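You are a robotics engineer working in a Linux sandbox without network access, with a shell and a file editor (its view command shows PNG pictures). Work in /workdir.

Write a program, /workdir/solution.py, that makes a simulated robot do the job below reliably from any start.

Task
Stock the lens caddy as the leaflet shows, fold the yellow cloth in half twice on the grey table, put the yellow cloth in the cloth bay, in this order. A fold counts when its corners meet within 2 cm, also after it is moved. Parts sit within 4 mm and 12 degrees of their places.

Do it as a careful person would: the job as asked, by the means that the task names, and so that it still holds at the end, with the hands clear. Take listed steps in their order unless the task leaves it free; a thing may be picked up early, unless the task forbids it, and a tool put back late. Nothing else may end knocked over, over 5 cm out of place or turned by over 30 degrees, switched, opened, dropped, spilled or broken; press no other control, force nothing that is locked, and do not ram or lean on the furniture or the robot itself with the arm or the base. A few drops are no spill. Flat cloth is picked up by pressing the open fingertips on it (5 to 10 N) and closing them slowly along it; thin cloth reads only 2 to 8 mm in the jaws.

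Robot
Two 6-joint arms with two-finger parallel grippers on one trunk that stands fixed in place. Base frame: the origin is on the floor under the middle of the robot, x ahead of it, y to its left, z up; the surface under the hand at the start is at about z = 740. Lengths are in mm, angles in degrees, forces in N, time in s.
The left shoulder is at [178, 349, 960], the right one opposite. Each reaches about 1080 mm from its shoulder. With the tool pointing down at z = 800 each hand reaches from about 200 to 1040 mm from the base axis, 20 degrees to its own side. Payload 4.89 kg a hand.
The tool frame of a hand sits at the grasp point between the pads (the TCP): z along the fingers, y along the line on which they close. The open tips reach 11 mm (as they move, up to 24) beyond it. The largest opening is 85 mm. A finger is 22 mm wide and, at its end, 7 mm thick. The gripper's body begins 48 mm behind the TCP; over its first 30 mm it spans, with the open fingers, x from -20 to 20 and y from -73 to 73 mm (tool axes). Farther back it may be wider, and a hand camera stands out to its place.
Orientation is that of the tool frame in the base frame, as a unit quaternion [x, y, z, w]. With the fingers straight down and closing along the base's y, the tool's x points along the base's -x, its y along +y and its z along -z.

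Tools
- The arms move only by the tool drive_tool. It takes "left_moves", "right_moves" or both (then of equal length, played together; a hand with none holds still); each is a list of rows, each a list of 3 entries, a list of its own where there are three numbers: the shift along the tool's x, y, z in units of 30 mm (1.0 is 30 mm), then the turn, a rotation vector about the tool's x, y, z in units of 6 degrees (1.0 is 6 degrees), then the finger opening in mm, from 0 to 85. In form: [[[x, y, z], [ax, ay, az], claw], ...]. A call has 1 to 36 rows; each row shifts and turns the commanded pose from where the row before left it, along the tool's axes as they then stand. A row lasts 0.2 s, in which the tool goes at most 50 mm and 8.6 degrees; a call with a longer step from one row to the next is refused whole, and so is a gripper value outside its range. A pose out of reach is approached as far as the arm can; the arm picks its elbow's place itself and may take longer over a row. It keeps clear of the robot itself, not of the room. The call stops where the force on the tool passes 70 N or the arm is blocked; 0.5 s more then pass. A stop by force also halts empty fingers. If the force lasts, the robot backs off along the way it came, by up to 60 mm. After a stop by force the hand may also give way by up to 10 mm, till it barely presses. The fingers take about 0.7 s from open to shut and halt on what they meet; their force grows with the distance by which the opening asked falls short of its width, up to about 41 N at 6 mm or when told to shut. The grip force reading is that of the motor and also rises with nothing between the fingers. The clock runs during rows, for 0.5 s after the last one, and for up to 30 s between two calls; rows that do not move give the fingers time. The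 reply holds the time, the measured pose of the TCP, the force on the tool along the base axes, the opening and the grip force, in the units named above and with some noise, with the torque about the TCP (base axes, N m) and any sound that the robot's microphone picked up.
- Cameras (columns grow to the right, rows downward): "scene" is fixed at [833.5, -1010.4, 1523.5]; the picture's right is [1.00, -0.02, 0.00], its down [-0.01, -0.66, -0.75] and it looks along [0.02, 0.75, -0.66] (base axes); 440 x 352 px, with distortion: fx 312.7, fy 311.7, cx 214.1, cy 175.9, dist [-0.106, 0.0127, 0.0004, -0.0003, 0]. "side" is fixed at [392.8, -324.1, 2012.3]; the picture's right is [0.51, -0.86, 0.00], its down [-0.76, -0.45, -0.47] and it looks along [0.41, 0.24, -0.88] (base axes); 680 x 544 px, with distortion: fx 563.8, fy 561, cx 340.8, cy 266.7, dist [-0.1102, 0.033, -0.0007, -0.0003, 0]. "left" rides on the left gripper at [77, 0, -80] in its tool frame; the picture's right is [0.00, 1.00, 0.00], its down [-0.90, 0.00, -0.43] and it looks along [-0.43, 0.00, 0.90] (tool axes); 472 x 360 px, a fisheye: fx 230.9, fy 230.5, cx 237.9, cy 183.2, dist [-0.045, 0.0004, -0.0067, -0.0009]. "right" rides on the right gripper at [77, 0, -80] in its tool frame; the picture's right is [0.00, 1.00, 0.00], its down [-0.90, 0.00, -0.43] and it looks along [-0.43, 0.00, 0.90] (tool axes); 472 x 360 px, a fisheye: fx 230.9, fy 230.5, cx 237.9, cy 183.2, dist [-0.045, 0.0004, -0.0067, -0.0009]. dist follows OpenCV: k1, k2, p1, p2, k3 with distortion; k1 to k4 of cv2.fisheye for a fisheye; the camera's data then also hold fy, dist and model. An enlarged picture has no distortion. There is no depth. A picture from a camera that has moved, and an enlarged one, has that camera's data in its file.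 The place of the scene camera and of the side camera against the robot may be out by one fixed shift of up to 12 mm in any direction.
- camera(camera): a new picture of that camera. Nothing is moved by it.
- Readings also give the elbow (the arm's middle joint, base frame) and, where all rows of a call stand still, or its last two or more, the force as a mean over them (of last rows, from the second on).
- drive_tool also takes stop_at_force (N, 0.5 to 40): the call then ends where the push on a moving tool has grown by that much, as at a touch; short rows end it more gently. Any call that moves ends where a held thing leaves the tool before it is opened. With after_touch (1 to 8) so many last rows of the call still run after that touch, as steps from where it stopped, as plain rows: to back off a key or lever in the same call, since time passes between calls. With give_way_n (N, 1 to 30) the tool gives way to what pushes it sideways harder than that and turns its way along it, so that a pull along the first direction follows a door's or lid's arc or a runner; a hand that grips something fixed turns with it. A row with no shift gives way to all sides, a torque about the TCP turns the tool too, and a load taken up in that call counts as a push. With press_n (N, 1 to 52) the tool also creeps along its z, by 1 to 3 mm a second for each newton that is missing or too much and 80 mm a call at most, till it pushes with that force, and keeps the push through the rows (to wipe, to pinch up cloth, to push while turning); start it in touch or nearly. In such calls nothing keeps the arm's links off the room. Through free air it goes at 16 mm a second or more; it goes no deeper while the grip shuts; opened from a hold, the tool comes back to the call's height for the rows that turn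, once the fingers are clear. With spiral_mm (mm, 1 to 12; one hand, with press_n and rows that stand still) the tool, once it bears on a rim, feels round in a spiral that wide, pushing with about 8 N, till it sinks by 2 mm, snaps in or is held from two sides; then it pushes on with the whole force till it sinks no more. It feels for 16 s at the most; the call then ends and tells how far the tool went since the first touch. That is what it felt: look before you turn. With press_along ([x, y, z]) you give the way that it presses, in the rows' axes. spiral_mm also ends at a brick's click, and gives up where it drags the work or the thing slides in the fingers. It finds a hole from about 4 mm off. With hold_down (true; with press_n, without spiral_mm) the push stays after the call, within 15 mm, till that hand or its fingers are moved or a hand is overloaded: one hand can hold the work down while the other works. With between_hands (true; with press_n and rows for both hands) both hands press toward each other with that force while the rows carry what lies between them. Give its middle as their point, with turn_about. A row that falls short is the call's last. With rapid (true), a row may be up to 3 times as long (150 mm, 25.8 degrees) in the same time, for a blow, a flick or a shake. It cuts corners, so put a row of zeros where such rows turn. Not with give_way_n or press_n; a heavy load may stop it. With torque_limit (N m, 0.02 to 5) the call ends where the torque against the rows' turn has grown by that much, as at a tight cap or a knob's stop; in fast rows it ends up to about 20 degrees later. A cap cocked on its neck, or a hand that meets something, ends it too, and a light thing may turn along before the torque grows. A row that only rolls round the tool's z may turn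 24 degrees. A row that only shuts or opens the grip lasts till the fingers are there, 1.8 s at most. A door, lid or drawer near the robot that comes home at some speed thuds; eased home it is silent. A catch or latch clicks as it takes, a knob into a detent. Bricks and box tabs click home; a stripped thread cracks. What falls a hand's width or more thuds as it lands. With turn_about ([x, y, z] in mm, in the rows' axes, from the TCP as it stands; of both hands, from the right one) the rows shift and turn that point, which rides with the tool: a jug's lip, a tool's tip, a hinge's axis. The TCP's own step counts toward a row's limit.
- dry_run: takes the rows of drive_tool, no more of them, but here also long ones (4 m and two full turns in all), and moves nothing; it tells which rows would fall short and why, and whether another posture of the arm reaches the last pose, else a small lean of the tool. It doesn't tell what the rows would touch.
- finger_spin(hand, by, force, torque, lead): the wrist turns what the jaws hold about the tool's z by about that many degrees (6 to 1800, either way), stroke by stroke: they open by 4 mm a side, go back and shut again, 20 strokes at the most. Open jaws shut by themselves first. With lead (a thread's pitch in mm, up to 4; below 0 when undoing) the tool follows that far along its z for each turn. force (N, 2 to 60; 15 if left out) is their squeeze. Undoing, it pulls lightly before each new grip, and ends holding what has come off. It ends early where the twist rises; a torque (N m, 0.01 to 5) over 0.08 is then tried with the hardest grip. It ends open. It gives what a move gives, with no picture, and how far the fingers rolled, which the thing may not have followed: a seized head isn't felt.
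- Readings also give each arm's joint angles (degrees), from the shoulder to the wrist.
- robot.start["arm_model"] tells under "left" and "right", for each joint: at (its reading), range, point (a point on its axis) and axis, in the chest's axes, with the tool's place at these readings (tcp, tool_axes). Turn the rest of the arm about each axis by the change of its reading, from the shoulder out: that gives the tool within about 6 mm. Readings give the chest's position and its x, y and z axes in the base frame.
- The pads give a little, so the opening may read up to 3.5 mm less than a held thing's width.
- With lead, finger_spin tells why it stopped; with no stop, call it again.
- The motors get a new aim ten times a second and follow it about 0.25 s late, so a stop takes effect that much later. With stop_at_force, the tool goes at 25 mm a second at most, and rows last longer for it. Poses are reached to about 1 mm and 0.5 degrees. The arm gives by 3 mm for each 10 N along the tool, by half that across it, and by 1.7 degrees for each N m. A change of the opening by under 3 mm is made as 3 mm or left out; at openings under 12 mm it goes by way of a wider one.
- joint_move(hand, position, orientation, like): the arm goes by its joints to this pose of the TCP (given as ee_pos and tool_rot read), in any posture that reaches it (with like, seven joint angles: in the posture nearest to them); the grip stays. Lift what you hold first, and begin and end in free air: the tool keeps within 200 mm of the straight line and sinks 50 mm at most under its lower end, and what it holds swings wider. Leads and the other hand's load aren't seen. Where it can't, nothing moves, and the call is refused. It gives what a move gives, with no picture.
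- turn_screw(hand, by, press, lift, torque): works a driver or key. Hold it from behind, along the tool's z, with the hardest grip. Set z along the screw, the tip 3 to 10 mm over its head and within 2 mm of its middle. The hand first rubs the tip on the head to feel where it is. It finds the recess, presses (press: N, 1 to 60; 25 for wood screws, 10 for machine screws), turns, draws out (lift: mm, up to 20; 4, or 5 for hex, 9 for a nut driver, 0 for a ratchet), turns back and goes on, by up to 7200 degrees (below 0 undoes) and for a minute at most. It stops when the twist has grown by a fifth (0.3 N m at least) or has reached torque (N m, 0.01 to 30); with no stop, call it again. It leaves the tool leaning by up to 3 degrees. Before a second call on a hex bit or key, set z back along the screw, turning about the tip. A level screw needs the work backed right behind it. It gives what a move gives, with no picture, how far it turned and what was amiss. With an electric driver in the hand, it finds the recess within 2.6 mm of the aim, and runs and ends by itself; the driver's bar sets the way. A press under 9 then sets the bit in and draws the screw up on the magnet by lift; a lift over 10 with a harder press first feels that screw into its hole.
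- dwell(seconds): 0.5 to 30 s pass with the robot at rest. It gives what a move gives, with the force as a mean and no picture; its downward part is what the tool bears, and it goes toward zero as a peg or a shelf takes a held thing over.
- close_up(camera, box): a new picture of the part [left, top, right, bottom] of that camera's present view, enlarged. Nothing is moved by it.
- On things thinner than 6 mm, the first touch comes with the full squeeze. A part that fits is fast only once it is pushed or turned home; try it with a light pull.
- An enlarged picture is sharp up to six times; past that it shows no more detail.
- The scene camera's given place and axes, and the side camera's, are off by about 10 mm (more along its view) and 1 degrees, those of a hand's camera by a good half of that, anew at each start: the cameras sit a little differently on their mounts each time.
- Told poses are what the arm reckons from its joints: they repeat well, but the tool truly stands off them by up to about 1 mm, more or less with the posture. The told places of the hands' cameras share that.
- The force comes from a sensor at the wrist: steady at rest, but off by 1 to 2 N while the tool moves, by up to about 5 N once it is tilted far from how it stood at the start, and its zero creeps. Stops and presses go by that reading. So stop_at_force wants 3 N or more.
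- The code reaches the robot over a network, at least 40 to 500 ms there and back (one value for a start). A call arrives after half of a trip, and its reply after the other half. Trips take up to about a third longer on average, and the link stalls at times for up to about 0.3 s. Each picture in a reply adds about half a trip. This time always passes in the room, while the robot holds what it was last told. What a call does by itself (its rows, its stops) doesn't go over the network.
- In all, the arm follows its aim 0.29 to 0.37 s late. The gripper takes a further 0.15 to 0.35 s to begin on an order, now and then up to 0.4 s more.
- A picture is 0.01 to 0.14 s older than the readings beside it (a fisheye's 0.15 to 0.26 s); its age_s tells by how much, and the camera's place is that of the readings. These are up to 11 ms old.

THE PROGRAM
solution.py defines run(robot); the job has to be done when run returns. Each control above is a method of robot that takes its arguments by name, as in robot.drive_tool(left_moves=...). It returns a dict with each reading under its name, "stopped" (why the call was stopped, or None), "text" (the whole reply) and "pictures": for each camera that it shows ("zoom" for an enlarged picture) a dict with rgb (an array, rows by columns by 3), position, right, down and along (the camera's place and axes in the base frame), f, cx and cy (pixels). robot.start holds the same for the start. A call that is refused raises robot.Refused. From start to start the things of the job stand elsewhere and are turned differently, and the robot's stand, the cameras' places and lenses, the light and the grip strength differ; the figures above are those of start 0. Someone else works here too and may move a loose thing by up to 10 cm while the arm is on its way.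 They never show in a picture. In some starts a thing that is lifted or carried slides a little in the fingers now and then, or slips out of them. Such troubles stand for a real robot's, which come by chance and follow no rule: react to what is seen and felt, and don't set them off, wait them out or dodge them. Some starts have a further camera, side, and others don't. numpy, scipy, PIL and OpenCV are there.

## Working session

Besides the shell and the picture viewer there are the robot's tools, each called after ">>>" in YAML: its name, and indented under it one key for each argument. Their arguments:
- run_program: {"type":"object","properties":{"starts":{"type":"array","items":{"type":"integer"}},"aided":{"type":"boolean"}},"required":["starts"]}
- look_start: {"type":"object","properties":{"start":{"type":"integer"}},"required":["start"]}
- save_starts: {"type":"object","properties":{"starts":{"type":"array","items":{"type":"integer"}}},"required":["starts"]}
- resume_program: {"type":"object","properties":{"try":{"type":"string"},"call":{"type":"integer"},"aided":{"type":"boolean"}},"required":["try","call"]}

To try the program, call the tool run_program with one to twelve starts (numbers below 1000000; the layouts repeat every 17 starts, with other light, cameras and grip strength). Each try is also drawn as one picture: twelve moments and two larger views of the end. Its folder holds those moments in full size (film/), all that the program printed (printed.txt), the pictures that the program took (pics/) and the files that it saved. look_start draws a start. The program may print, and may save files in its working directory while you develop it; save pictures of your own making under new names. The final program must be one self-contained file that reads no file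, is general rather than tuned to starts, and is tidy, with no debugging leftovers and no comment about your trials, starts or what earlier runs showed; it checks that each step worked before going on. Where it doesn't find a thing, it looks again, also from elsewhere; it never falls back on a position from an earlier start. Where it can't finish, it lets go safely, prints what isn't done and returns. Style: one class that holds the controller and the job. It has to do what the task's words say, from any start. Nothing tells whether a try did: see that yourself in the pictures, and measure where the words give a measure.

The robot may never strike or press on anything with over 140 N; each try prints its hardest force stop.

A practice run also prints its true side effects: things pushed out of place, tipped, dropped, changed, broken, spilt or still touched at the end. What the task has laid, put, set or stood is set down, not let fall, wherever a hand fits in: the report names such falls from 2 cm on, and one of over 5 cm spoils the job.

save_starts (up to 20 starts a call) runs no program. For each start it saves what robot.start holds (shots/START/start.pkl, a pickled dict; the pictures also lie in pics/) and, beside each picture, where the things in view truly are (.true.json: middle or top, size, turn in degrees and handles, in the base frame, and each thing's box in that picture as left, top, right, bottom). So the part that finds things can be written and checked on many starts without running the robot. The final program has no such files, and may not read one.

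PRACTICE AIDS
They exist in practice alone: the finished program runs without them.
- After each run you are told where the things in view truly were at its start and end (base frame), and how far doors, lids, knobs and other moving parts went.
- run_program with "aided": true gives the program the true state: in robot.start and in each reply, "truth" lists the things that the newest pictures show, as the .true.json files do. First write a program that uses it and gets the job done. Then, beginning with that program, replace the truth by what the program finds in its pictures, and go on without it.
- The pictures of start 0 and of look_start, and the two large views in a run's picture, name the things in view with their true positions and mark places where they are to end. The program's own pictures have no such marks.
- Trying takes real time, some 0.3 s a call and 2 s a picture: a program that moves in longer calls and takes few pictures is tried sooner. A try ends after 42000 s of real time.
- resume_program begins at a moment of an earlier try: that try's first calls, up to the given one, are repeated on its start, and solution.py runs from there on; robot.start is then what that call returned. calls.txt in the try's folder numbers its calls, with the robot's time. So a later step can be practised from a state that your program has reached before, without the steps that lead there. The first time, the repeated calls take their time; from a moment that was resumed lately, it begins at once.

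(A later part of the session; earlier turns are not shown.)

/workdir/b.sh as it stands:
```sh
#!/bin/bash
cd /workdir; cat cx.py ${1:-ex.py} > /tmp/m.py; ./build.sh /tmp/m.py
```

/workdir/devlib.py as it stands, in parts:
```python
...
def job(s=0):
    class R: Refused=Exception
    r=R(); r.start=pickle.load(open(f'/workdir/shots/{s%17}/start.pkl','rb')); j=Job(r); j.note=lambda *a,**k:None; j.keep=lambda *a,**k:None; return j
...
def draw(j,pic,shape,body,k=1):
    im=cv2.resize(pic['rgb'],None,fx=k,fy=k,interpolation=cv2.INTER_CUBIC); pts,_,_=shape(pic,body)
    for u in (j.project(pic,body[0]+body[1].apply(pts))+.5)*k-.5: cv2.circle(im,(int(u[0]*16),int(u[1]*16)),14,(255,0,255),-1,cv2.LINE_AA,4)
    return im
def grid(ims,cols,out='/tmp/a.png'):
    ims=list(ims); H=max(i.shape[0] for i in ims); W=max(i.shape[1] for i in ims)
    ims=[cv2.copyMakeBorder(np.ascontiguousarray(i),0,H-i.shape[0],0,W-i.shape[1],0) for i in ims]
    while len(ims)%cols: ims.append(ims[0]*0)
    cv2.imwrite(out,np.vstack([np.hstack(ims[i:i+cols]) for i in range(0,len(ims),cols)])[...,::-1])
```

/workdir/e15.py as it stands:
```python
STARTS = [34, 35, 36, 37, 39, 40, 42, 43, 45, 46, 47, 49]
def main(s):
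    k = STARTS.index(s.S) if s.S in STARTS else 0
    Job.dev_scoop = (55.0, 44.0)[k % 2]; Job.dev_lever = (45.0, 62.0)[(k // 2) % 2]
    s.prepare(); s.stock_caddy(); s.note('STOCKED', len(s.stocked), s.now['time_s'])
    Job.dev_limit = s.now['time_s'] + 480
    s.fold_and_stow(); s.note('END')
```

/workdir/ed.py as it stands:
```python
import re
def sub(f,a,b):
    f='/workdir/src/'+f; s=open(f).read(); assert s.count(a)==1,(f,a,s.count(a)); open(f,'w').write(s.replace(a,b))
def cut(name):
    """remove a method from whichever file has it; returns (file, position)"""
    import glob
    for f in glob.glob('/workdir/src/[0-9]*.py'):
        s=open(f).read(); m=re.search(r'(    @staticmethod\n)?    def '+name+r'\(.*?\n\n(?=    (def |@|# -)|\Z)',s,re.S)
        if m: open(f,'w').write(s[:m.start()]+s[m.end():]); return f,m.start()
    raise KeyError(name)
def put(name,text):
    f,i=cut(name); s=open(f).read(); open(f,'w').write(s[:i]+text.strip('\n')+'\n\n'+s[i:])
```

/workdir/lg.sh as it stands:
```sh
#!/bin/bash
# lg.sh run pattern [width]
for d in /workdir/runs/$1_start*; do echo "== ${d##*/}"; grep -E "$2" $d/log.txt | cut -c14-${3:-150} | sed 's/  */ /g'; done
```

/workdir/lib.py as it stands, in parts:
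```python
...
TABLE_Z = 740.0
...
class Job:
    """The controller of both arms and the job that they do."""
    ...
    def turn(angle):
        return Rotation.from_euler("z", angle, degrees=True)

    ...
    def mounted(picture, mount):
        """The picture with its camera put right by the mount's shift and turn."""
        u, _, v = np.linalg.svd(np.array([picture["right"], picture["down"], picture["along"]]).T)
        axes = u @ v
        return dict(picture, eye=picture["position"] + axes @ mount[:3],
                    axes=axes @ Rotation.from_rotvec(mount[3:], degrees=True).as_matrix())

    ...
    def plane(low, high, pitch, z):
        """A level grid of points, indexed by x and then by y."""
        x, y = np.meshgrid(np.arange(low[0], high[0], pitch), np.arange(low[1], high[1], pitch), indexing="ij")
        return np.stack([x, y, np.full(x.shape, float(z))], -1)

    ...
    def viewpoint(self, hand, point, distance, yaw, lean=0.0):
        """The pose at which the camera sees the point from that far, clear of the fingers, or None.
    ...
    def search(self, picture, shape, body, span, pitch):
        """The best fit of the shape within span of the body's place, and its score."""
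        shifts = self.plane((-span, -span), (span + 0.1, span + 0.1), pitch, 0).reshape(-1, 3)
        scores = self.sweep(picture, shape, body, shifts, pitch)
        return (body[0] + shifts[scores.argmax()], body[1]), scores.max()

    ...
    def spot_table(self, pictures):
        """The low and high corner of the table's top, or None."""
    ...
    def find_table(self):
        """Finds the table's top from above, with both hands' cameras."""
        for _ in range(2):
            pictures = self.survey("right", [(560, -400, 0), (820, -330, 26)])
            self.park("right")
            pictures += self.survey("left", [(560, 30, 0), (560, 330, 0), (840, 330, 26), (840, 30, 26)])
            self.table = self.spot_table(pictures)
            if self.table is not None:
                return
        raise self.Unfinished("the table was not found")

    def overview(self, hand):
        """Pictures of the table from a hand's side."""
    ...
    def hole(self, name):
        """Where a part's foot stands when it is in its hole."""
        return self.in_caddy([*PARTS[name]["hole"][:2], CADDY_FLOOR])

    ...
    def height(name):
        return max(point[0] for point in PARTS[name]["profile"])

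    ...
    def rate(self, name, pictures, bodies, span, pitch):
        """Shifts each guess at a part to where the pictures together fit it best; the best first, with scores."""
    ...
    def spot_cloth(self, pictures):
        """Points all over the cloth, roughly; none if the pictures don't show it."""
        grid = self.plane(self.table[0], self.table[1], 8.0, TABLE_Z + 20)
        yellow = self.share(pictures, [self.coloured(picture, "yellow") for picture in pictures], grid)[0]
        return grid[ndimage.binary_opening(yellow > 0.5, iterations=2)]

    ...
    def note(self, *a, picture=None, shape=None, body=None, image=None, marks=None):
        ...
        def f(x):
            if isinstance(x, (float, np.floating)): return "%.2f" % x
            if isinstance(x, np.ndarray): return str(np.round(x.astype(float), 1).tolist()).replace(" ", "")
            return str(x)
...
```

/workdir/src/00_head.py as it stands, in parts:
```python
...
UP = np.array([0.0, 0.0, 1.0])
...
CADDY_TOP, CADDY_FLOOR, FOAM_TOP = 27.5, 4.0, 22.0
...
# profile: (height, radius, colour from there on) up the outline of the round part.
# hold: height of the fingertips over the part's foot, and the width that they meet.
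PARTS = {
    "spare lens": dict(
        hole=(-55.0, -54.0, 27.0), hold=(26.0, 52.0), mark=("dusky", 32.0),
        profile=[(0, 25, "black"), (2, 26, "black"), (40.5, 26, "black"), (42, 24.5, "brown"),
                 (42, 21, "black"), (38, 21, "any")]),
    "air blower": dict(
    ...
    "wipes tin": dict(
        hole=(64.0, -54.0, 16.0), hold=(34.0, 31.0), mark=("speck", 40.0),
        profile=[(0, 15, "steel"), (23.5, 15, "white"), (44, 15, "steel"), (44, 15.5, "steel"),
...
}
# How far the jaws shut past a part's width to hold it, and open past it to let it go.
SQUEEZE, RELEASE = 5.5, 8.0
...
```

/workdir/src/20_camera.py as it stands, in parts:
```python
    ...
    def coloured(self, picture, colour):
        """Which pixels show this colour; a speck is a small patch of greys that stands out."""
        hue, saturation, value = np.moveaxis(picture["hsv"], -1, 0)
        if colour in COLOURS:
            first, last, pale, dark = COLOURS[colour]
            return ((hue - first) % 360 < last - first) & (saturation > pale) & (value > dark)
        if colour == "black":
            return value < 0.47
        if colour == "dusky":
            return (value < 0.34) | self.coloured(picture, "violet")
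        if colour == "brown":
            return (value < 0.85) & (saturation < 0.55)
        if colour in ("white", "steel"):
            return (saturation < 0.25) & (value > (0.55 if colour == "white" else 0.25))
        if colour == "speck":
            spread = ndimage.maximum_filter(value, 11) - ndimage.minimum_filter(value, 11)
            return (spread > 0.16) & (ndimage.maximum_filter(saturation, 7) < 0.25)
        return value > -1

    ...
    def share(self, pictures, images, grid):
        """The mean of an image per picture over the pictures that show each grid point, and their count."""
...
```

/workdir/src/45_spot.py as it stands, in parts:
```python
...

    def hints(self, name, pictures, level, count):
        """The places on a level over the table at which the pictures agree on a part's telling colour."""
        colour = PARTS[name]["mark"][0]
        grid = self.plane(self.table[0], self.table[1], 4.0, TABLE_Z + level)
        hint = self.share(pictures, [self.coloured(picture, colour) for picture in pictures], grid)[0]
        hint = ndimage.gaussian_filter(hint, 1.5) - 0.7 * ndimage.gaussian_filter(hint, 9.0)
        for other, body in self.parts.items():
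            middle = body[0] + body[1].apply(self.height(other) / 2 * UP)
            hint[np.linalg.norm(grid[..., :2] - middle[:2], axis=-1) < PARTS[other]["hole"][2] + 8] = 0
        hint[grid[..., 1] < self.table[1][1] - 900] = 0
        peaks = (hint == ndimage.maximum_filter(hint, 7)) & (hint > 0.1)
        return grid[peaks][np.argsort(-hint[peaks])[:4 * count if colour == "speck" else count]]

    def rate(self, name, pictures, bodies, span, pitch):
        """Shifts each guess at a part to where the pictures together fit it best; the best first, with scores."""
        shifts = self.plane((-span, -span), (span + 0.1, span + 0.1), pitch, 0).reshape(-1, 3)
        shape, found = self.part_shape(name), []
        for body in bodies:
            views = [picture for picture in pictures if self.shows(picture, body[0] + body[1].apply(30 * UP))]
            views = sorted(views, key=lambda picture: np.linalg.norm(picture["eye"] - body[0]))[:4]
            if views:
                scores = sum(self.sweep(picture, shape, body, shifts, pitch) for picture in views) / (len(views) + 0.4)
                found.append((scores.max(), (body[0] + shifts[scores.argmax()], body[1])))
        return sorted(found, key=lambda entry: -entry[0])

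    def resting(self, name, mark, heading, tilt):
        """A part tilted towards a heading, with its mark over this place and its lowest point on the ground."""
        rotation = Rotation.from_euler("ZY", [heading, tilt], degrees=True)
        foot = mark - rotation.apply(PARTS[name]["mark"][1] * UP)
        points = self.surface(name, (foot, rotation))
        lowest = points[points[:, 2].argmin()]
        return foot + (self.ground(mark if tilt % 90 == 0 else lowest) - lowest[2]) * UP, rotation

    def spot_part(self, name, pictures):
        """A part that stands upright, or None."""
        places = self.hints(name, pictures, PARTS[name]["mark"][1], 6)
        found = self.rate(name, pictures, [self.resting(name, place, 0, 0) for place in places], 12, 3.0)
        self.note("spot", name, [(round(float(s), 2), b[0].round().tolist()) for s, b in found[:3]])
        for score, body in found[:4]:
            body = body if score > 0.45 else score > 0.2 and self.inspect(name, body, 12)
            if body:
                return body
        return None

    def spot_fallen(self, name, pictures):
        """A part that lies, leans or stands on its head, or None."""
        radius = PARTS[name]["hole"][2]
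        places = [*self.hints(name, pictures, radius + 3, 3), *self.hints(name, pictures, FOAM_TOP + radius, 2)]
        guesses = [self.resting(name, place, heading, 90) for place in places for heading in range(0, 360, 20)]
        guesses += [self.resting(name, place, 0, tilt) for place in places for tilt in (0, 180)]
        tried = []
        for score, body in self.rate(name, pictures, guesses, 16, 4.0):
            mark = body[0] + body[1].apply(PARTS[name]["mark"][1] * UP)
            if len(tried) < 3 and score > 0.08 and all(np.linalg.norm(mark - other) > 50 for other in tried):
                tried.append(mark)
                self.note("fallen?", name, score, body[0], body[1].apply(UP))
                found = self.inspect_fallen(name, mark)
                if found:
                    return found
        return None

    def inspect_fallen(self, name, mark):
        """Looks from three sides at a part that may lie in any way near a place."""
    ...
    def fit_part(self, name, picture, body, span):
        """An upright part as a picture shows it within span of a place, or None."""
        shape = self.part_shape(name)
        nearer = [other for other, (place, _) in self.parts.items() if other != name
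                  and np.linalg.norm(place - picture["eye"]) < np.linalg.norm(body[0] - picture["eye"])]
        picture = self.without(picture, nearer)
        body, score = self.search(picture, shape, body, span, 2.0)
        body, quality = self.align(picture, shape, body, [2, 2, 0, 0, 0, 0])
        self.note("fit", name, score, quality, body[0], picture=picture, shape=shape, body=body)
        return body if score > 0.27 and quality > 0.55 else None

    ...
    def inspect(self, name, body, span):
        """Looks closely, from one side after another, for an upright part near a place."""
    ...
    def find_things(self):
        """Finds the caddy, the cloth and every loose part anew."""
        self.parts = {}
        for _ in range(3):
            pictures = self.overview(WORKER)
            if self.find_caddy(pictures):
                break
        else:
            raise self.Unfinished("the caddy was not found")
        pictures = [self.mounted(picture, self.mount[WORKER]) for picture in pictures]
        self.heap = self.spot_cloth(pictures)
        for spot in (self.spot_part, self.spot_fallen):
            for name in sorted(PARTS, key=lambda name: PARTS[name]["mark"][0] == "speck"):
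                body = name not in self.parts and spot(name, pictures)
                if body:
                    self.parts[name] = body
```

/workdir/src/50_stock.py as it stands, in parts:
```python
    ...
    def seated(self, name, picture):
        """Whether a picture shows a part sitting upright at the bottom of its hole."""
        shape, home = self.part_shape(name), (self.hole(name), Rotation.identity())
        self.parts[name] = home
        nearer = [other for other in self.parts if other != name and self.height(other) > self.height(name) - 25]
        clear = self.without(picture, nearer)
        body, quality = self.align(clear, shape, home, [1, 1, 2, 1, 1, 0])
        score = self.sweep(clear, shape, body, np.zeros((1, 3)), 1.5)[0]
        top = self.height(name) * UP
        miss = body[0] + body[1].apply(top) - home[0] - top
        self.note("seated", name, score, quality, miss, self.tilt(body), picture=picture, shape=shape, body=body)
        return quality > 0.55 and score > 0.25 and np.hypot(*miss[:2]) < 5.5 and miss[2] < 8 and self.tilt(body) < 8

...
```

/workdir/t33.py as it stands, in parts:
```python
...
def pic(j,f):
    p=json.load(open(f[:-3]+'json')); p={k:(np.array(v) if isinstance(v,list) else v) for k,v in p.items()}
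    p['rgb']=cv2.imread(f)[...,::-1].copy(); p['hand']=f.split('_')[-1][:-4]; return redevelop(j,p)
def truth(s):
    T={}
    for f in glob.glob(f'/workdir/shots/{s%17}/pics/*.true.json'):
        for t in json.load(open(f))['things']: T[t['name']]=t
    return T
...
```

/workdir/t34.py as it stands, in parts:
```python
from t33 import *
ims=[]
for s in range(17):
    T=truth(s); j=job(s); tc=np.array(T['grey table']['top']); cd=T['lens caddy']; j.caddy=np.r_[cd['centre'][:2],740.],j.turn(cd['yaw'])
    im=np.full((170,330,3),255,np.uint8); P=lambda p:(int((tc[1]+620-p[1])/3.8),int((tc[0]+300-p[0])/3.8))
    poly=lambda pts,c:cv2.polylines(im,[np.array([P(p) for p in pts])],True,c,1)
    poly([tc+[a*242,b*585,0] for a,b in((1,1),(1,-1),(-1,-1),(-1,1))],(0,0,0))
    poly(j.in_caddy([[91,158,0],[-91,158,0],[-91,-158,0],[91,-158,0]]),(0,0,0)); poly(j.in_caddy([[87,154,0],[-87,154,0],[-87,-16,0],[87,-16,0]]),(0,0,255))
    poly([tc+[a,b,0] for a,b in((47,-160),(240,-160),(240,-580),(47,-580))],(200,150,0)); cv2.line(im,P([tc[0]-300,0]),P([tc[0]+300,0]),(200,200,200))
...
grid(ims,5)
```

```bash
cd /workdir && python3 t34.py && cat > t40.py <<'E'
# table bounds + tin search from the overview pictures of earlier runs
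from t33 import *
import re
def setup(d):
    s=int(d.split('start')[1]); j=job(s); T=truth(s); L=open(d+'/log.txt').read()
    m=re.search(r'calibration left (\[.*?\]) [\d.]+ (\[.*?\]) (-?[\d.]+)',L)
    fs=sorted(glob.glob(d+'/pics/*_left.png'))[1:]; fr=sorted(glob.glob(d+'/pics/*_right.png'))[1:3]
    first=[pic(j,f) for f in fr+fs[:4]]; t0=j.spot_table(first); j.table=t0
    n=int(re.search(r'c(\d+)  spot caddy',L).group(1)); over=[f for f in fs[4:] if int(f.split('/')[-1][:3])<=n]
    ps=[pic(j,f) for f in over]; j.mount['left']=np.array(eval(m.group(1))); j.caddy=np.array(eval(m.group(2))),j.turn(float(m.group(3)))
    return s,j,T,[j.mounted(p,j.mount['left']) for p in ps]
if __name__=='__main__':
  for d in sorted(glob.glob('runs/042_*')):
    s,j,T,ps=setup(d); tc=np.array(T['grey table']['top'])[:2]; tt=np.array([tc-[242,585],tc+[242,585]])
    print(s,len(ps),(j.table-tt).round().ravel(),(j.spot_table(ps)-tt).round().ravel(),tt[0,0])
E
python3 t40.py
```

```text
34 3 [-13.  -8.  11.   6.] [ -9. -12.  -1.   6.] 607.0
35 3 [-7.  0.  5. -2.] [ -7. -12.   1.   2.] 457.0
36 3 [-13.   8.   3.   2.] [-9. -8.  3.  6.] 507.0
37 3 [ -3. -16.  13.  10.] [-7. -8.  1.  6.] 557.0
39 3 [-15.  -8. -11.  -2.] [-11.  -8.   1.   6.] 557.0
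40 3 [-11.  -6.  -3.  -4.] [ -7. -14.   5.   4.] 557.0
42 3 [-7.  0. -3.  2.] [ -7. -12.   5.   2.] 457.0
43 3 [-7. -6.  9. 12.] [ -7. -10.   5.   4.] 457.0
45 3 [ -5. -20.   3.   2.] [ -9. -12.   3.   6.] 507.0
46 3 [-7. -6. -3.  0.] [ -7. -10.   1.   4.] 557.0
47 3 [-15. -10.   1.   0.] [-11. -14.   1.   4.] 557.0
49 3 [-7.  6.  9.  0.] [ -7. -10.   5.   4.] 557.0
```

View /tmp/a.png

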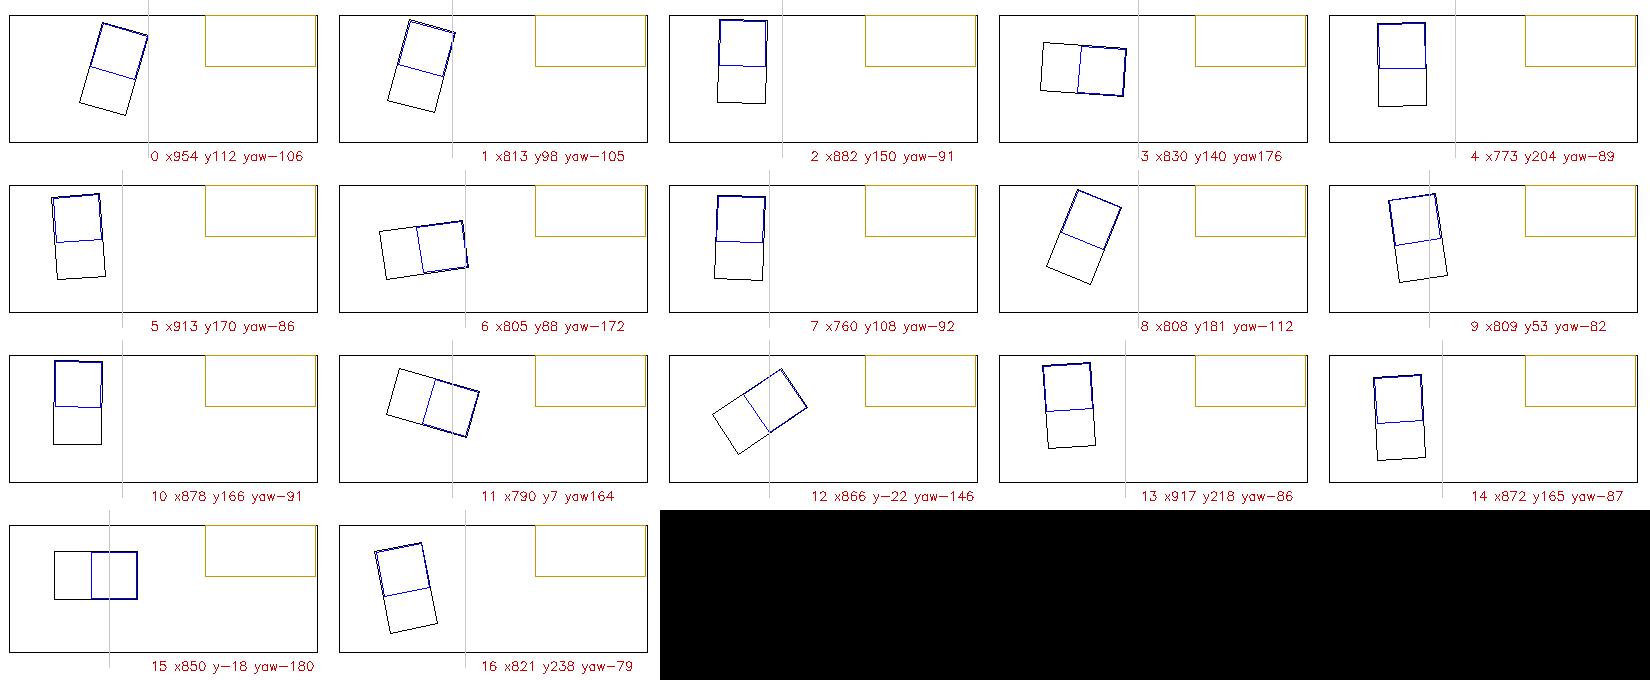

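```bash
cd /workdir && head -30 runs/042_start37/calls.txt | cut -c1-200; cat runs/042_start37/pics/019_left.json | head -c 900; echo; cat runs/042_start37/pics/000_left.json | head -c 900; python3 - <<'E'
from t33 import *
T=truth(3); print(T['grey table']); j=job(3); print(j.now['left_ee_pos'], j.now['left_tool_rot'])
tc=np.array(T['grey table']['top'])[:2]; j.table=np.array([tc-[242,585],tc+[242,585]])
for x,l in((j.table[0][0]+110,0),(j.table[1][0]-150,10)):
  for y in j.table[1][1]-np.array([110,370,630]): print(x,y,j.viewpoint('left',[x,y,740],420,0,l))
E
```

```text
1 3.1 s drive_tool
2 3.2 s camera
3 5.7 s drive_tool
4 5.8 s camera
5 8.4 s drive_tool
6 12.3 s drive_tool
7 12.4 s camera
8 15.5 s drive_tool
9 15.6 s camera
10 18.0 s drive_tool
11 18.1 s camera
12 21.1 s drive_tool
13 21.2 s camera
14 24.7 s drive_tool
15 24.8 s camera
16 27.6 s drive_tool
17 27.7 s camera
18 30.6 s drive_tool
19 30.7 s camera
20 33.1 s drive_tool
21 33.2 s camera
22 36.0 s drive_tool
23 36.3 s camera
24 39.1 s drive_tool
25 39.2 s camera
26 41.7 s drive_tool
27 41.8 s close_up
28 44.8 s drive_tool
29 44.9 s close_up
30 48.9 s drive_tool
{"position": [592.4, 430.5, 1154.9], "right": [0.0032, 1.0, 0.0033], "down": [0.9007, -0.0042, 0.4344], "along": [0.4344, 0.0016, -0.9007], "f": 230.9, "cx": 237.9, "cy": 183.2, "fy": 230.5, "dist": [-0.045, 0.0004, -0.0067, -0.0009], "model": "fisheye", "age_s": 0.22}
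{"position": [535.2, 521.1, 1111.7], "right": [0.0006, 1.0, -0.0002], "down": [0.9019, -0.0004, 0.4321], "along": [0.4321, -0.0004, -0.9019], "f": 230.9, "cx": 237.9, "cy": 183.2, "fy": 230.5, "dist": [-0.045, 0.0004, -0.0067, -0.0009], "model": "fisheye", "age_s": 0.228}{'name': 'grey table', 'top': [799.0, -55.0, 740.0], 'size': [1170.0, 484.0], 'yaw': -90.0}
[522.3, 371.0, 1021.7] [0.0, 1.0, 0.0, 0.001]
667.0 420.0 [ 672.6  420.  1073.7   -0.     0.     0. ]
667.0 160.0 [ 672.6  160.  1073.7   -0.     0.    -0. ]
667.0 -100.0 [ 672.6 -100.  1073.7    0.     0.    -0. ]
891.0 420.0 [ 838.57  420.   1069.6     0.     10.     -0.  ]
891.0 160.0 [ 838.57  160.   1069.6     0.     10.     -0.  ]
891.0 -100.0 [ 791.01  -69.14 1056.92    0.     18.48   -5.31]
```

```bash
cd /workdir && sed -i "s/over=\[f for f in fs\[4:\] if .*/over=fs[4:10]/" t40.py && python3 t40.py && python3 - <<'E'
from t40 import *
ims=[]
for d in ('runs/042_start37','runs/042_start47'):
    s,j,T,ps=setup(d); tc=np.array(T['grey table']['top'])
    C=tc+np.array([[a*242,b*585,0] for a,b in((1,1),(1,-1),(-1,-1),(-1,1))]); P=np.concatenate([np.linspace(a,b,40) for a,b in zip(C,np.roll(C,-1,0))])
    for p in (ps[1],ps[4]): ims.append(draw(j,p,lambda *_:(P,0,0),(np.zeros(3),Rotation.identity()),1.7))
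grid(ims,2)
E
```

```text
34 6 [-13.  -8.  11.   6.] [ -9. -16.   3.   6.] 607.0
35 6 [-7.  0.  5. -2.] [ -7. -12.   1.   2.] 457.0
36 6 [-13.   8.   3.   2.] [-9. -8.  3.  6.] 507.0
37 6 [ -3. -16.  13.  10.] [-7. -8.  1.  6.] 557.0
39 6 [-15.  -8. -11.  -2.] [-11.  -8.   1.   6.] 557.0
40 6 [-11.  -6.  -3.  -4.] [ -7. -14.   5.   4.] 557.0
42 6 [-7.  0. -3.  2.] [ -7. -12.   5.   2.] 457.0
43 6 [-7. -6.  9. 12.] [ -7. -10.   5.   4.] 457.0
45 6 [ -5. -20.   3.   2.] [ -9. -12.   3.   6.] 507.0
46 6 [-7. -6. -3.  0.] [ -7. -10.   1.   4.] 557.0
47 6 [-15. -10.   1.   0.] [-11. -14.   1.   4.] 557.0
49 6 [-7.  6.  9.  0.] [ -7. -10.   5.   4.] 557.0
```

View /tmp/a.png

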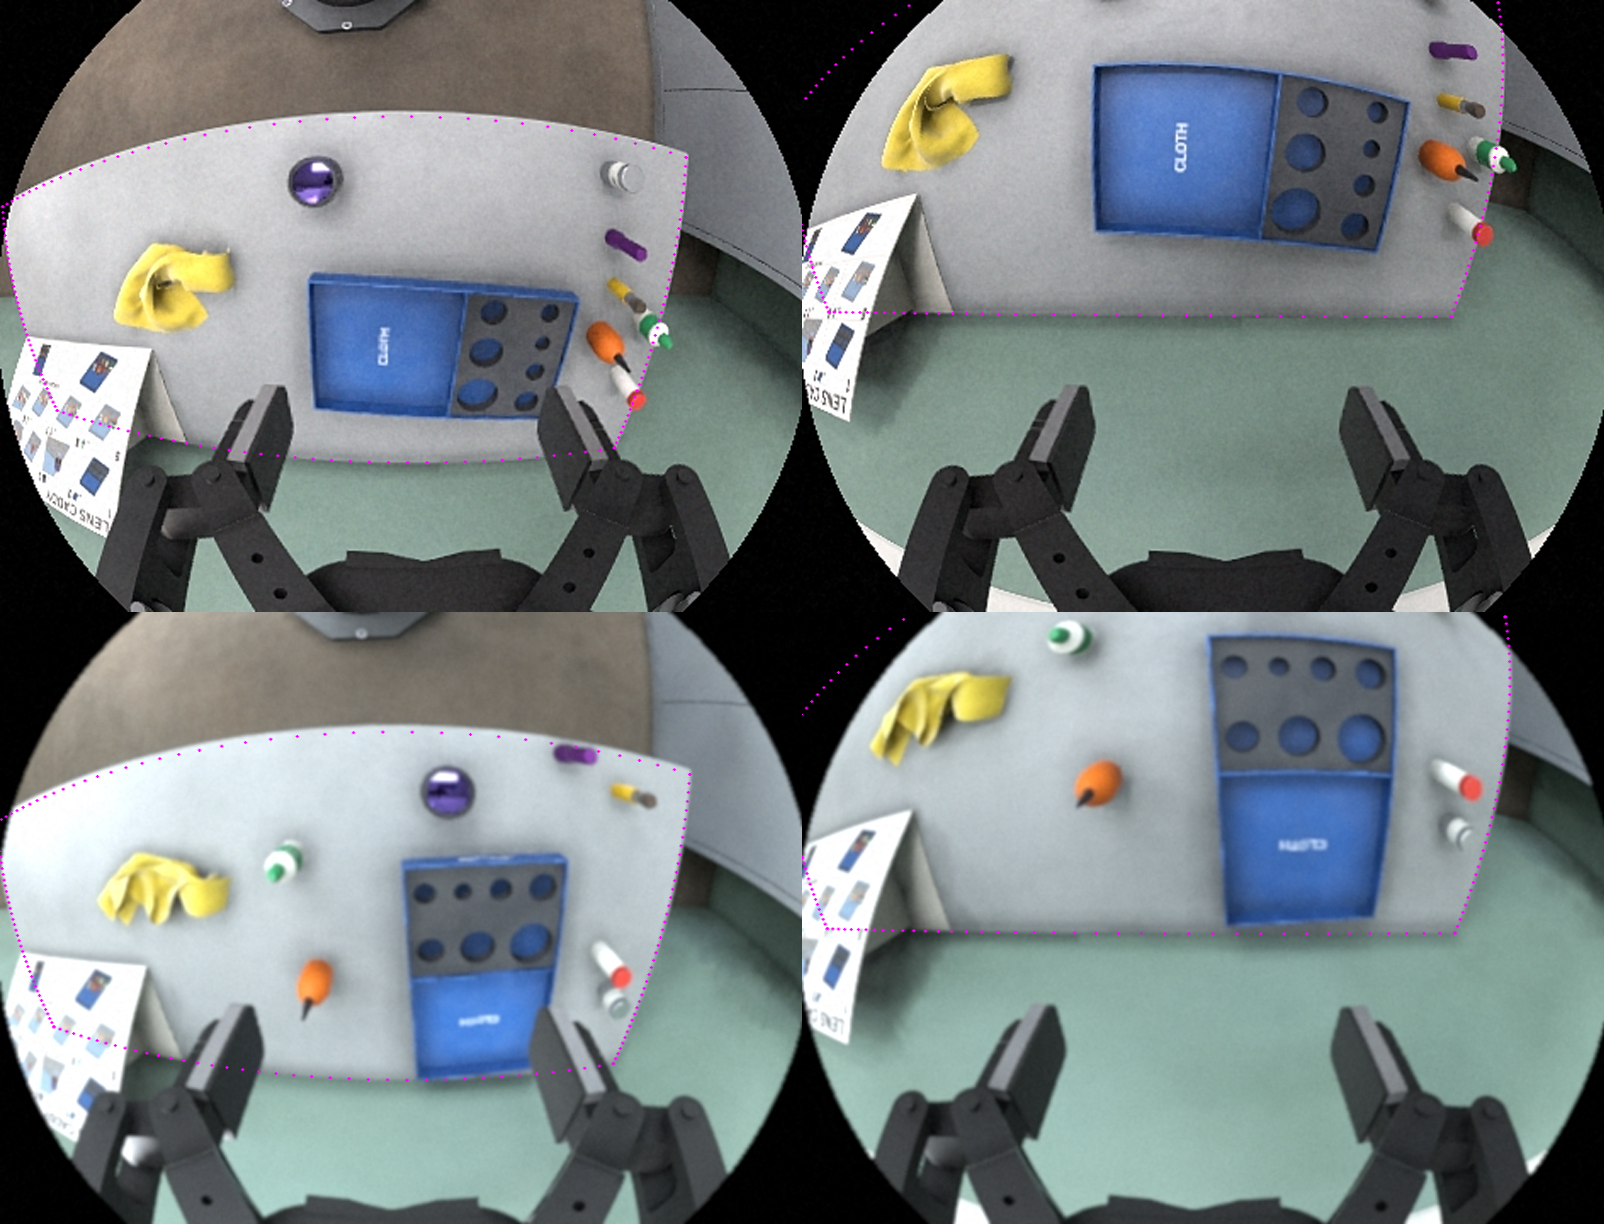

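```bash
cd /workdir && cat > t41.py <<'E'
from t40 import *
import sys
if len(sys.argv)>1:
    old=Job.coloured
    Job.coloured=lambda s,p,c: old(s,p,'steel' if c=='white' else c)
for d in sorted(glob.glob('runs/042_*')):
    s,j,T,ps=setup(d); name='wipes tin'; t0=time.time()
    places=j.plane(j.table[0]+[30,270],j.table[1]+29,60.,TABLE_Z).reshape(-1,3)
    f=j.rate(name,ps,[(p,Rotation.identity()) for p in places],30,3.)
    print(s,np.array(T[name]['centre'][:2]),[(round(float(a),2),b[0][:2].round().tolist()) for a,b in f[:5]],'%.1fs'%(time.time()-t0))
E
python3 t41.py; python3 t41.py 1
```

```text
34 [851. 449.] [(0.46, [849.0, 447.0]), (0.31, [909.0, -318.0]), (0.29, [903.0, -234.0]), (0.26, [1101.0, -330.0]), (0.25, [897.0, -360.0])] 4.3s
35 [744. 332.] [(0.4, [741.0, 328.0]), (0.31, [759.0, -413.0]), (0.27, [750.0, 328.0]), (0.27, [756.0, -329.0]), (0.27, [471.0, 130.0])] 4.9s
36 [647. 381.] [(0.49, [647.0, 381.0]), (0.29, [803.0, -327.0]), (0.27, [1004.0, -417.0]), (0.26, [809.0, -408.0]), (0.25, [521.0, 0.0])] 4.6s
37 [602. 405.] [(0.49, [602.0, 403.0]), (0.26, [848.0, -356.0]), (0.26, [854.0, -293.0]), (0.26, [1049.0, -311.0]), (0.26, [860.0, -230.0])] 4.5s
39 [638. 196.] [(0.41, [635.0, 197.0]), (0.28, [857.0, -328.0]), (0.27, [1076.0, -427.0]), (0.26, [602.0, 287.0]), (0.26, [848.0, -448.0])] 4.6s
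40 [688. 397.] [(0.46, [687.0, 396.0]), (0.28, [861.0, -348.0]), (0.27, [1068.0, -363.0]), (0.25, [858.0, -279.0]), (0.23, [852.0, -276.0])] 4.5s
42 [543. 401.] [(0.39, [546.0, 398.0]), (0.32, [468.0, 290.0]), (0.3, [762.0, -310.0]), (0.28, [918.0, -283.0]), (0.27, [753.0, -229.0])] 4.4s
43 [707. 208.] [(0.44, [708.0, 206.0]), (0.3, [762.0, -460.0]), (0.28, [756.0, -376.0]), (0.26, [747.0, -496.0]), (0.25, [951.0, -475.0])] 4.6s
45 [591. 219.] [(0.42, [592.0, 218.0]), (0.28, [802.0, -334.0]), (0.28, [808.0, -334.0]), (0.27, [805.0, -400.0]), (0.26, [1000.0, -418.0])] 4.8s
46 [817. 261.] [(0.51, [814.0, 260.0]), (0.33, [568.0, -19.0]), (0.31, [568.0, -16.0]), (0.27, [1075.0, -484.0]), (0.25, [859.0, -382.0])] 4.7s
47 [877. 406.] [(0.38, [875.0, 404.0]), (0.3, [857.0, -361.0]), (0.27, [851.0, -280.0]), (0.26, [1052.0, -364.0]), (0.25, [848.0, -277.0])] 4.3s
49 [603. -16.] [(0.48, [604.0, -19.0]), (0.29, [859.0, -457.0]), (0.28, [568.0, 56.0]), (0.27, [568.0, 50.0]), (0.26, [1072.0, -490.0])] 4.5s
34 [851. 449.] [(0.46, [849.0, 447.0]), (0.31, [909.0, -318.0]), (0.29, [903.0, -234.0]), (0.26, [1101.0, -330.0]), (0.25, [897.0, -360.0])] 4.3s
35 [744. 332.] [(0.4, [741.0, 328.0]), (0.31, [759.0, -413.0]), (0.27, [750.0, 328.0]), (0.27, [756.0, -329.0]), (0.27, [471.0, 130.0])] 4.3s
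36 [647. 381.] [(0.49, [647.0, 381.0]), (0.29, [803.0, -327.0]), (0.27, [1004.0, -417.0]), (0.26, [809.0, -408.0]), (0.25, [521.0, 0.0])] 4.7s
37 [602. 405.] [(0.49, [602.0, 403.0]), (0.26, [848.0, -356.0]), (0.26, [854.0, -293.0]), (0.26, [1049.0, -311.0]), (0.26, [860.0, -230.0])] 4.7s
39 [638. 196.] [(0.41, [635.0, 197.0]), (0.28, [857.0, -409.0]), (0.28, [857.0, -328.0]), (0.27, [1076.0, -427.0]), (0.26, [602.0, 287.0])] 4.6s
40 [688. 397.] [(0.46, [687.0, 396.0]), (0.28, [867.0, -363.0]), (0.27, [1068.0, -363.0]), (0.25, [858.0, -279.0]), (0.23, [852.0, -276.0])] 4.0s
42 [543. 401.] [(0.39, [546.0, 398.0]), (0.32, [468.0, 290.0]), (0.3, [762.0, -310.0]), (0.28, [918.0, -283.0]), (0.27, [753.0, -229.0])] 3.8s
43 [707. 208.] [(0.44, [708.0, 206.0]), (0.3, [762.0, -460.0]), (0.28, [756.0, -376.0]), (0.26, [747.0, -496.0]), (0.25, [951.0, -475.0])] 3.9s
45 [591. 219.] [(0.42, [592.0, 218.0]), (0.28, [802.0, -334.0]), (0.28, [808.0, -334.0]), (0.27, [811.0, -415.0]), (0.27, [805.0, -400.0])] 4.2s
46 [817. 261.] [(0.51, [814.0, 260.0]), (0.33, [568.0, -19.0]), (0.31, [568.0, -16.0]), (0.27, [1075.0, -484.0]), (0.25, [859.0, -382.0])] 4.0s
47 [877. 406.] [(0.38, [875.0, 404.0]), (0.3, [857.0, -361.0]), (0.27, [851.0, -280.0]), (0.26, [1052.0, -364.0]), (0.25, [689.0, -4.0])] 3.9s
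49 [603. -16.] [(0.48, [604.0, -19.0]), (0.29, [859.0, -457.0]), (0.28, [568.0, 56.0]), (0.27, [568.0, 50.0]), (0.26, [1072.0, -490.0])] 4.1s
```

```bash
cd /workdir && cp -r src src_old_2120 && python3 - <<'E'
from ed import *
sub('00_head.py','mark=("speck", 40.0)','mark=(None, 28.0)')
sub('00_head.py','''# hold: height of the fingertips over the part's foot, and the width that they meet.
''','''# hold: height of the fingertips over the part's foot, and the width that they meet.
# mark: the colour that tells the part from afar, if it has one, and the height of its middle.
''')
sub('20_camera.py','''        """Which pixels show this colour; a speck is a small patch of greys that stands out."""''','''        """Which pixels show this colour."""''')
sub('20_camera.py','''            return (saturation < 0.25) & (value > (0.55 if colour == "white" else 0.25))
        if colour == "speck":
            spread = ndimage.maximum_filter(value, 11) - ndimage.minimum_filter(value, 11)
            return (spread > 0.16) & (ndimage.maximum_filter(saturation, 7) < 0.25)
''','''            return (saturation < 0.25) & (value > 0.25)
''')
put('hints','''
    def hints(self, name, pictures, level, count):
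        """The places on a level over the table at which the pictures agree on a part's telling colour."""
        grid = self.plane(self.table[0], self.table[1], 4.0, TABLE_Z + level)
        hint = self.share(pictures, [self.coloured(picture, PARTS[name]["mark"][0]) for picture in pictures], grid)[0]
        hint = ndimage.gaussian_filter(hint, 1.5) - 0.7 * ndimage.gaussian_filter(hint, 9.0)
        peaks = (hint == ndimage.maximum_filter(hint, 7)) & (hint > 0.1) & self.vacant(grid)
        return grid[peaks][np.argsort(-hint[peaks])[:count]]

    def vacant(self, places):
        """Which places lie left of the leaflet and aren't taken by a part that is known."""
        vacant = places[..., 1] > self.table[1][1] - PARTS_REACH
        for name, body in self.parts.items():
            middle = body[0] + body[1].apply(self.height(name) / 2 * UP)
            vacant &= np.linalg.norm(places[..., :2] - middle[:2], axis=-1) > PARTS[name]["hole"][2] + 8
        return vacant

    def candidates(self, name, pictures, ways, levels):
        """Guesses at a part that rests in one of these ways, with scores; the best first.

        A part with a telling colour is sought where that shows on these levels, any other all over the table.
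        """
        if PARTS[name]["mark"][0]:
            places, span = np.vstack([self.hints(name, pictures, level, 6 // len(levels)) for level in levels]), 16
        else:
            low = np.r_[self.table[0][0], self.table[1][1] - PARTS_REACH]
            places, span = self.plane(low + 30, self.table[1] + 29, 60.0, TABLE_Z).reshape(-1, 3), 32
        guesses = [self.resting(name, place, *way) for place in places for way in ways]
        found = self.rate(name, pictures, guesses, span, 4.0 if len(ways) > 1 else 3.2)
        return [(score, body) for score, body in found if self.vacant(self.mark(name, body))]

    @staticmethod
    def mark(name, body):
        return body[0] + body[1].apply(PARTS[name]["mark"][1] * UP)
''')
put('spot_part','''
    def spot_part(self, name, pictures):
        """A part that stands upright, or None."""
        found = self.rate(name, pictures, [(self.hole(name), Rotation.identity())], 0, 3.0)
        found = sorted(found + self.candidates(name, pictures, [(0, 0)], [PARTS[name]["mark"][1]]), key=lambda entry: -entry[0])
        self.note("spot", name, [(round(float(s), 2), b[0].round().tolist()) for s, b in found[:3]])
        for score, body in found[:4]:
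            body = body if score > 0.45 else score > 0.2 and self.inspect(name, body, 12)
            if body:
                return body
        return None
''')
put('spot_fallen','''
    def spot_fallen(self, name, pictures):
        """A part that lies, leans or stands on its head, or None."""
        radius, tried = PARTS[name]["hole"][2], []
        ways = [(heading, 90) for heading in range(0, 360 if PARTS[name]["mark"][0] else 180, 20)] + [(0, 0), (0, 180)]
        for score, body in self.candidates(name, pictures, ways, [radius + 3, FOAM_TOP + radius]):
            mark = self.mark(name, body)
            if len(tried) < 4 and score > 0.08 and all(np.linalg.norm(mark - other) > 50 for other in tried):
                tried.append(mark)
                self.note("fallen?", name, score, body[0], body[1].apply(UP))
                found = self.inspect_fallen(name, mark)
                if found:
                    return found
        return None
''')
sub('00_head.py','''# How far the jaws shut past''','''# The parts are sought this far from the table's left edge.
PARTS_REACH = 800.0
# How far the jaws shut past''')
sub('45_spot.py','score > 0.27 and quality > 0.55 else None','score > 0.22 and quality > 0.68 else None')
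sub('45_spot.py','''PARTS[name]["mark"][0] == "speck"):''','''PARTS[name]["mark"][0] is None):''')
sub('45_spot.py','''        self.heap = self.spot_cloth(pictures)
''','''        table = self.spot_table(pictures)
        if table is not None and np.abs(table - self.table)[:, 0].max() < 30:
            self.table[:, 0] = table[:, 0]
        self.note("table", self.table)
        self.heap = self.spot_cloth(pictures)
''')
E
cat > t42.py <<'E'
from t40 import *
for d in sorted(glob.glob('runs/042_*')):
    s,j,T,ps=setup(d); t0=time.time(); out=[]
    j.inspect=lambda n,b,sp: (b if np.linalg.norm(b[0][:2]-T[n]['centre'][:2])<12 else (out.append('X') or None))
    for name in sorted(PARTS,key=lambda n:PARTS[n]['mark'][0] is None):
        b=j.spot_part(name,ps)
        if b: j.parts[name]=b
        out.append(None if not b else int(np.linalg.norm(b[0][:2]-T[name]['centre'][:2])))
    print(s,out,'%.1fs'%(time.time()-t0))
E
./b.sh e15.py; python3 t42.py
```

```text
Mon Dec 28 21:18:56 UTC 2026
34 [3, 0, 1, 2, 2, 3, 3] 4.4s
35 [1, 3, 1, 0, 1, 2, 2] 4.3s
36 [2, 1, 2, 1, 2, 1, 1] 4.6s
37 [2, 1, 1, 1, 1, 2, 2] 4.4s
39 [1, 3, 2, 3, 2, 1, 3] 4.8s
40 [4, 3, 4, 1, 3, 1, 2] 4.5s
42 [5, 0, 3, 2, 3, 2, 3] 4.4s
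43 [2, 1, 3, 0, 1, 2, 2] 4.3s
45 [2, 0, 3, 0, 3, 1, 1] 4.5s
46 [2, 1, 0, 0, 2, 1, 3] 4.6s
47 [3, 1, 4, 3, 1, 4, 2] 4.6s
49 [4, 2, 1, 3, 'X', 'X', 'X', 'X', None, 1, 1] 4.9s
```

```bash
cd /workdir && ./lg.sh 042 'seated' 130 | awk '{print}' | cut -c1-110 | sort -k7 | awk '/seated/{print}' | python3 -c "
import sys,re
R=[]
for l in sys.stdin:
    m=re.search(r'seated (.*?) ([\d.]+) ([\d.]+) (\[.*\]) ([\d.]+)',l); R.append((float(m[3]),float(m[2]),m[1],m[4],m[5]))
for r in sorted(R)[:32]: print(r)
print(len(R))
"; cat t24.py seq.py
```

```text
(0.17, 0.19, 'air blower', '[0.5,1.0,0.2]', '0.56')
(0.21, 0.13, 'air blower', '[-0.3,0.8,-1.2]', '4.63')
(0.26, 0.36, 'air blower', '[-9.4,-2.5,13.5]', '4.23')
(0.31, 0.2, 'air blower', '[1.1,-1.2,-1.9]', '1.69')
(0.31, 0.21, 'air blower', '[0.1,1.9,5.1]', '1.12')
(0.31, 0.38, 'air blower', '[-4.2,-2.0,2.2]', '1.76')
(0.35, 0.21, 'air blower', '[-2.1,-11.6,16.6]', '5.62')
(0.45, 0.12, 'air blower', '[-1.3,-5.3,7.8]', '0.82')
(0.45, 0.49, 'air blower', '[-2.0,1.1,4.1]', '1.67')
(0.6, 0.58, 'spare lens', '[-0.5,-0.0,0.2]', '2.55')
(0.66, 0.58, 'swab tube', '[-0.2,-0.4,-0.1]', '5.31')
(0.77, 0.76, 'spare lens', '[1.1,0.4,-2.2]', '5.81')
(0.78, 0.74, 'spare lens', '[-0.8,1.6,-0.6]', '4.44')
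(0.81, 0.72, 'air blower', '[-1.5,-0.2,3.4]', '1.11')
(0.82, 0.51, 'air blower', '[-3.2,-0.3,4.5]', '0.48')
(0.82, 0.6, 'air blower', '[-1.7,0.5,4.1]', '0.46')
(0.82, 0.6, 'air blower', '[-2.4,0.5,4.3]', '0.42')
(0.83, 0.72, 'spare lens', '[0.2,0.5,-2.6]', '4.21')
(0.84, 0.81, 'air blower', '[-2.8,1.3,4.0]', '0.25')
(0.85, 0.59, 'air blower', '[-2.5,0.2,4.2]', '0.28')
(0.86, 0.75, 'spare lens', '[0.2,-0.6,1.6]', '0.63')
(0.88, 0.51, 'swab tube', '[-0.7,-0.2,0.8]', '4.12')
(0.89, 0.59, 'lens brush', '[-3.0,1.6,-1.4]', '0.89')
(0.89, 0.61, 'spare lens', '[-0.6,-0.0,2.1]', '0.42')
(0.9, 0.48, 'swab tube', '[-0.4,0.1,0.8]', '3.67')
(0.9, 0.52, 'inspection torch', '[-0.8,0.4,0.1]', '0.31')
(0.9, 0.77, 'swab tube', '[0.3,-0.3,0.2]', '3.72')
(0.91, 0.46, 'swab tube', '[0.5,-0.4,1.0]', '4.09')
(0.91, 0.52, 'swab tube', '[-0.6,0.6,1.4]', '3.42')
(0.91, 0.6, 'spare lens', '[-1.2,-0.3,0.8]', '0.99')
(0.91, 0.63, 'swab tube', '[-0.4,-0.6,0.6]', '4.66')
(0.91, 0.69, 'swab tube', '[0.3,0.1,0.7]', '4.26')
83
from devlib import *
def ld(f):
    d=pickle.load(open(f,'rb')); j=job(0); ps=[]
    for p in d['p']:
        eye,axes=p['eye'],p['axes']; p=redevelop(j,p); p['eye'],p['axes']=eye,axes; ps.append(p)
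    return j,ps,d
def show(f,T=500,size=340):
    j,ps,d=ld(f); t=d['t']; q=np.array(t['own_corners'],float); mid=np.r_[t['centre'][:2],742.]
    g=j.plane(mid-size/2,mid+size/2,1.0,742.)
    H=j.relief(ps,g); g2=g+H[...,None]*UP
    im=np.mean([j.sample(p['tone'],j.project(p,g2)) for p in ps],0)
    m=j.cloth_mask(ps[0],j.project(ps[0],g),500)
    sh=im[...,:2].mean(-1); sh=ndimage.gaussian_filter(sh,.8); lo,hi=np.percentile(sh[m],[1,99.5]); a=np.clip((sh-lo)/(hi-lo),0,1)*255
    a=np.repeat(a[...,None],3,-1).astype(np.uint8); a[~m]=(60,60,120)
    b=cv2.applyColorMap(np.clip((H+2)/16*255,0,255).astype(np.uint8),cv2.COLORMAP_TURBO)[...,::-1].copy(); b[~m]=128
    out=[]
    for im in (a,b):
        im=cv2.resize(im,(T,T),interpolation=cv2.INTER_CUBIC)
        for k,c in enumerate(q):
            u=tuple(int(v) for v in ((c[:2]-g[0,0,:2])*T/size)[::-1]); cv2.circle(im,u,3,(255,0,0),-1); cv2.putText(im,'abcd'[k]+str(int(c[2]-740)),(u[0]+3,u[1]-3),0,.5,(255,0,0),1,cv2.LINE_AA)
        out.append(im)
    return out
if __name__=='__main__':
    ims=[]
    for a in sys.argv[3:]:
        r,i=a.split(':'); ims+=show(sorted(glob.glob(f'runs/{r}/k*_cloth.pkl'))[int(i)],int(sys.argv[2]))
    grid(ims,int(sys.argv[1]))
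from devlib import *
import re,os
def load(f):
    d=pickle.load(open(f,'rb')); j=job(0)
    p=d['p']; p=p[0] if isinstance(p,list) else p; eye,axes=p['eye'],p['axes']; p=redevelop(j,p); p['eye'],p['axes']=eye,axes
    return j,p,d['t']
def tiles(d,T=220,size=400,sel=None):
    log=open(d+'/log.txt').read(); out=[]
    fs=sorted(glob.glob(d+'/k*_cloth.pkl'))
    parts=re.split(r'CL (?:STATE|FOLD|CARRY)',log)[1:]
    for i,f in enumerate(fs):
        if sel and not sel(i,len(fs)): continue
        j,p,t=load(f); mid=np.r_[t['centre'][:2],742.]
        g=j.plane(mid-size/2,mid+size/2,size/T,742.); im=np.clip(j.sample(p['tone'],j.project(p,g))*175,0,255).astype(np.uint8).copy()
        P=lambda q:tuple(int(round(v)) for v in ((np.array(q[:2])-g[0,0,:2])*T/size)[::-1])
        for k,q in enumerate(t['own_corners']): cv2.circle(im,P(q),2,(255,0,0),-1); cv2.putText(im,'abcd'[k],P(np.array(q)+[-3,3,0]),0,.4,(200,0,0),1,cv2.LINE_AA)
        if i<len(parts):
            m=re.search(r'pinched (.*)',parts[i])
            if m:
                for h,pose,w in re.findall(r'(left|right) (\[\S*\]) \S* (\S+)',m.group(1)):
                    pose=np.array(eval(pose)); R=j.attitude(pose)
                    for sg in (1,-1): cv2.line(im,P(pose[:3]+R.apply([11,sg*17,23])),P(pose[:3]+R.apply([-11,sg*17,23])),(0,0,255) if h=='left' else (0,130,0),2)
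                    cv2.putText(im,w[:3],P(pose[:3]+[6,-14,0]),0,.38,(0,0,0),1,cv2.LINE_AA)
            m=re.search(r'stretched (\d+)',parts[i])
            if m: cv2.putText(im,'s'+m.group(1),(3,T-5),0,.45,(0,0,160),1,cv2.LINE_AA)
        cv2.putText(im,'%s.%d'%(d.split('start')[-1],i),(3,13),0,.45,(0,0,200),1,cv2.LINE_AA); out.append(im)
    return out
if __name__=='__main__':
    run,cols=sys.argv[1],int(sys.argv[2]); ims=[]
    for s in sys.argv[3:]:
        t=tiles(f'runs/{run}_start{s}')[:cols]; ims+=t+[t[0]*0]*(cols-len(t))
    grid(ims,cols)
```

```bash
cd /workdir && python3 - <<'E'
from ed import *
sub('50_stock.py','return quality > 0.55 and score > 0.25 and','return quality > 0.72 and score > 0.25 and')
E
grep -E "spot swab|fit swab" runs/042_start49/log.txt | head -5 | cut -c1-200; python3 seq.py 042 9 34 46 47 35 37 42
```

```text
  172   82.8 c43  spot swab tube [(0.46, [689.0, 279.0, 740.0])]
  753  327.2 c163 n042 fit swab tube 0.69 0.95 [689.5,279.2,740.0]
  765  331.1 c166 n043 fit swab tube 0.70 1.00 [689.0,279.1,740.0]
  775  334.5 c168 n044 fit swab tube 0.67 0.94 [689.1,279.0,740.0]
```

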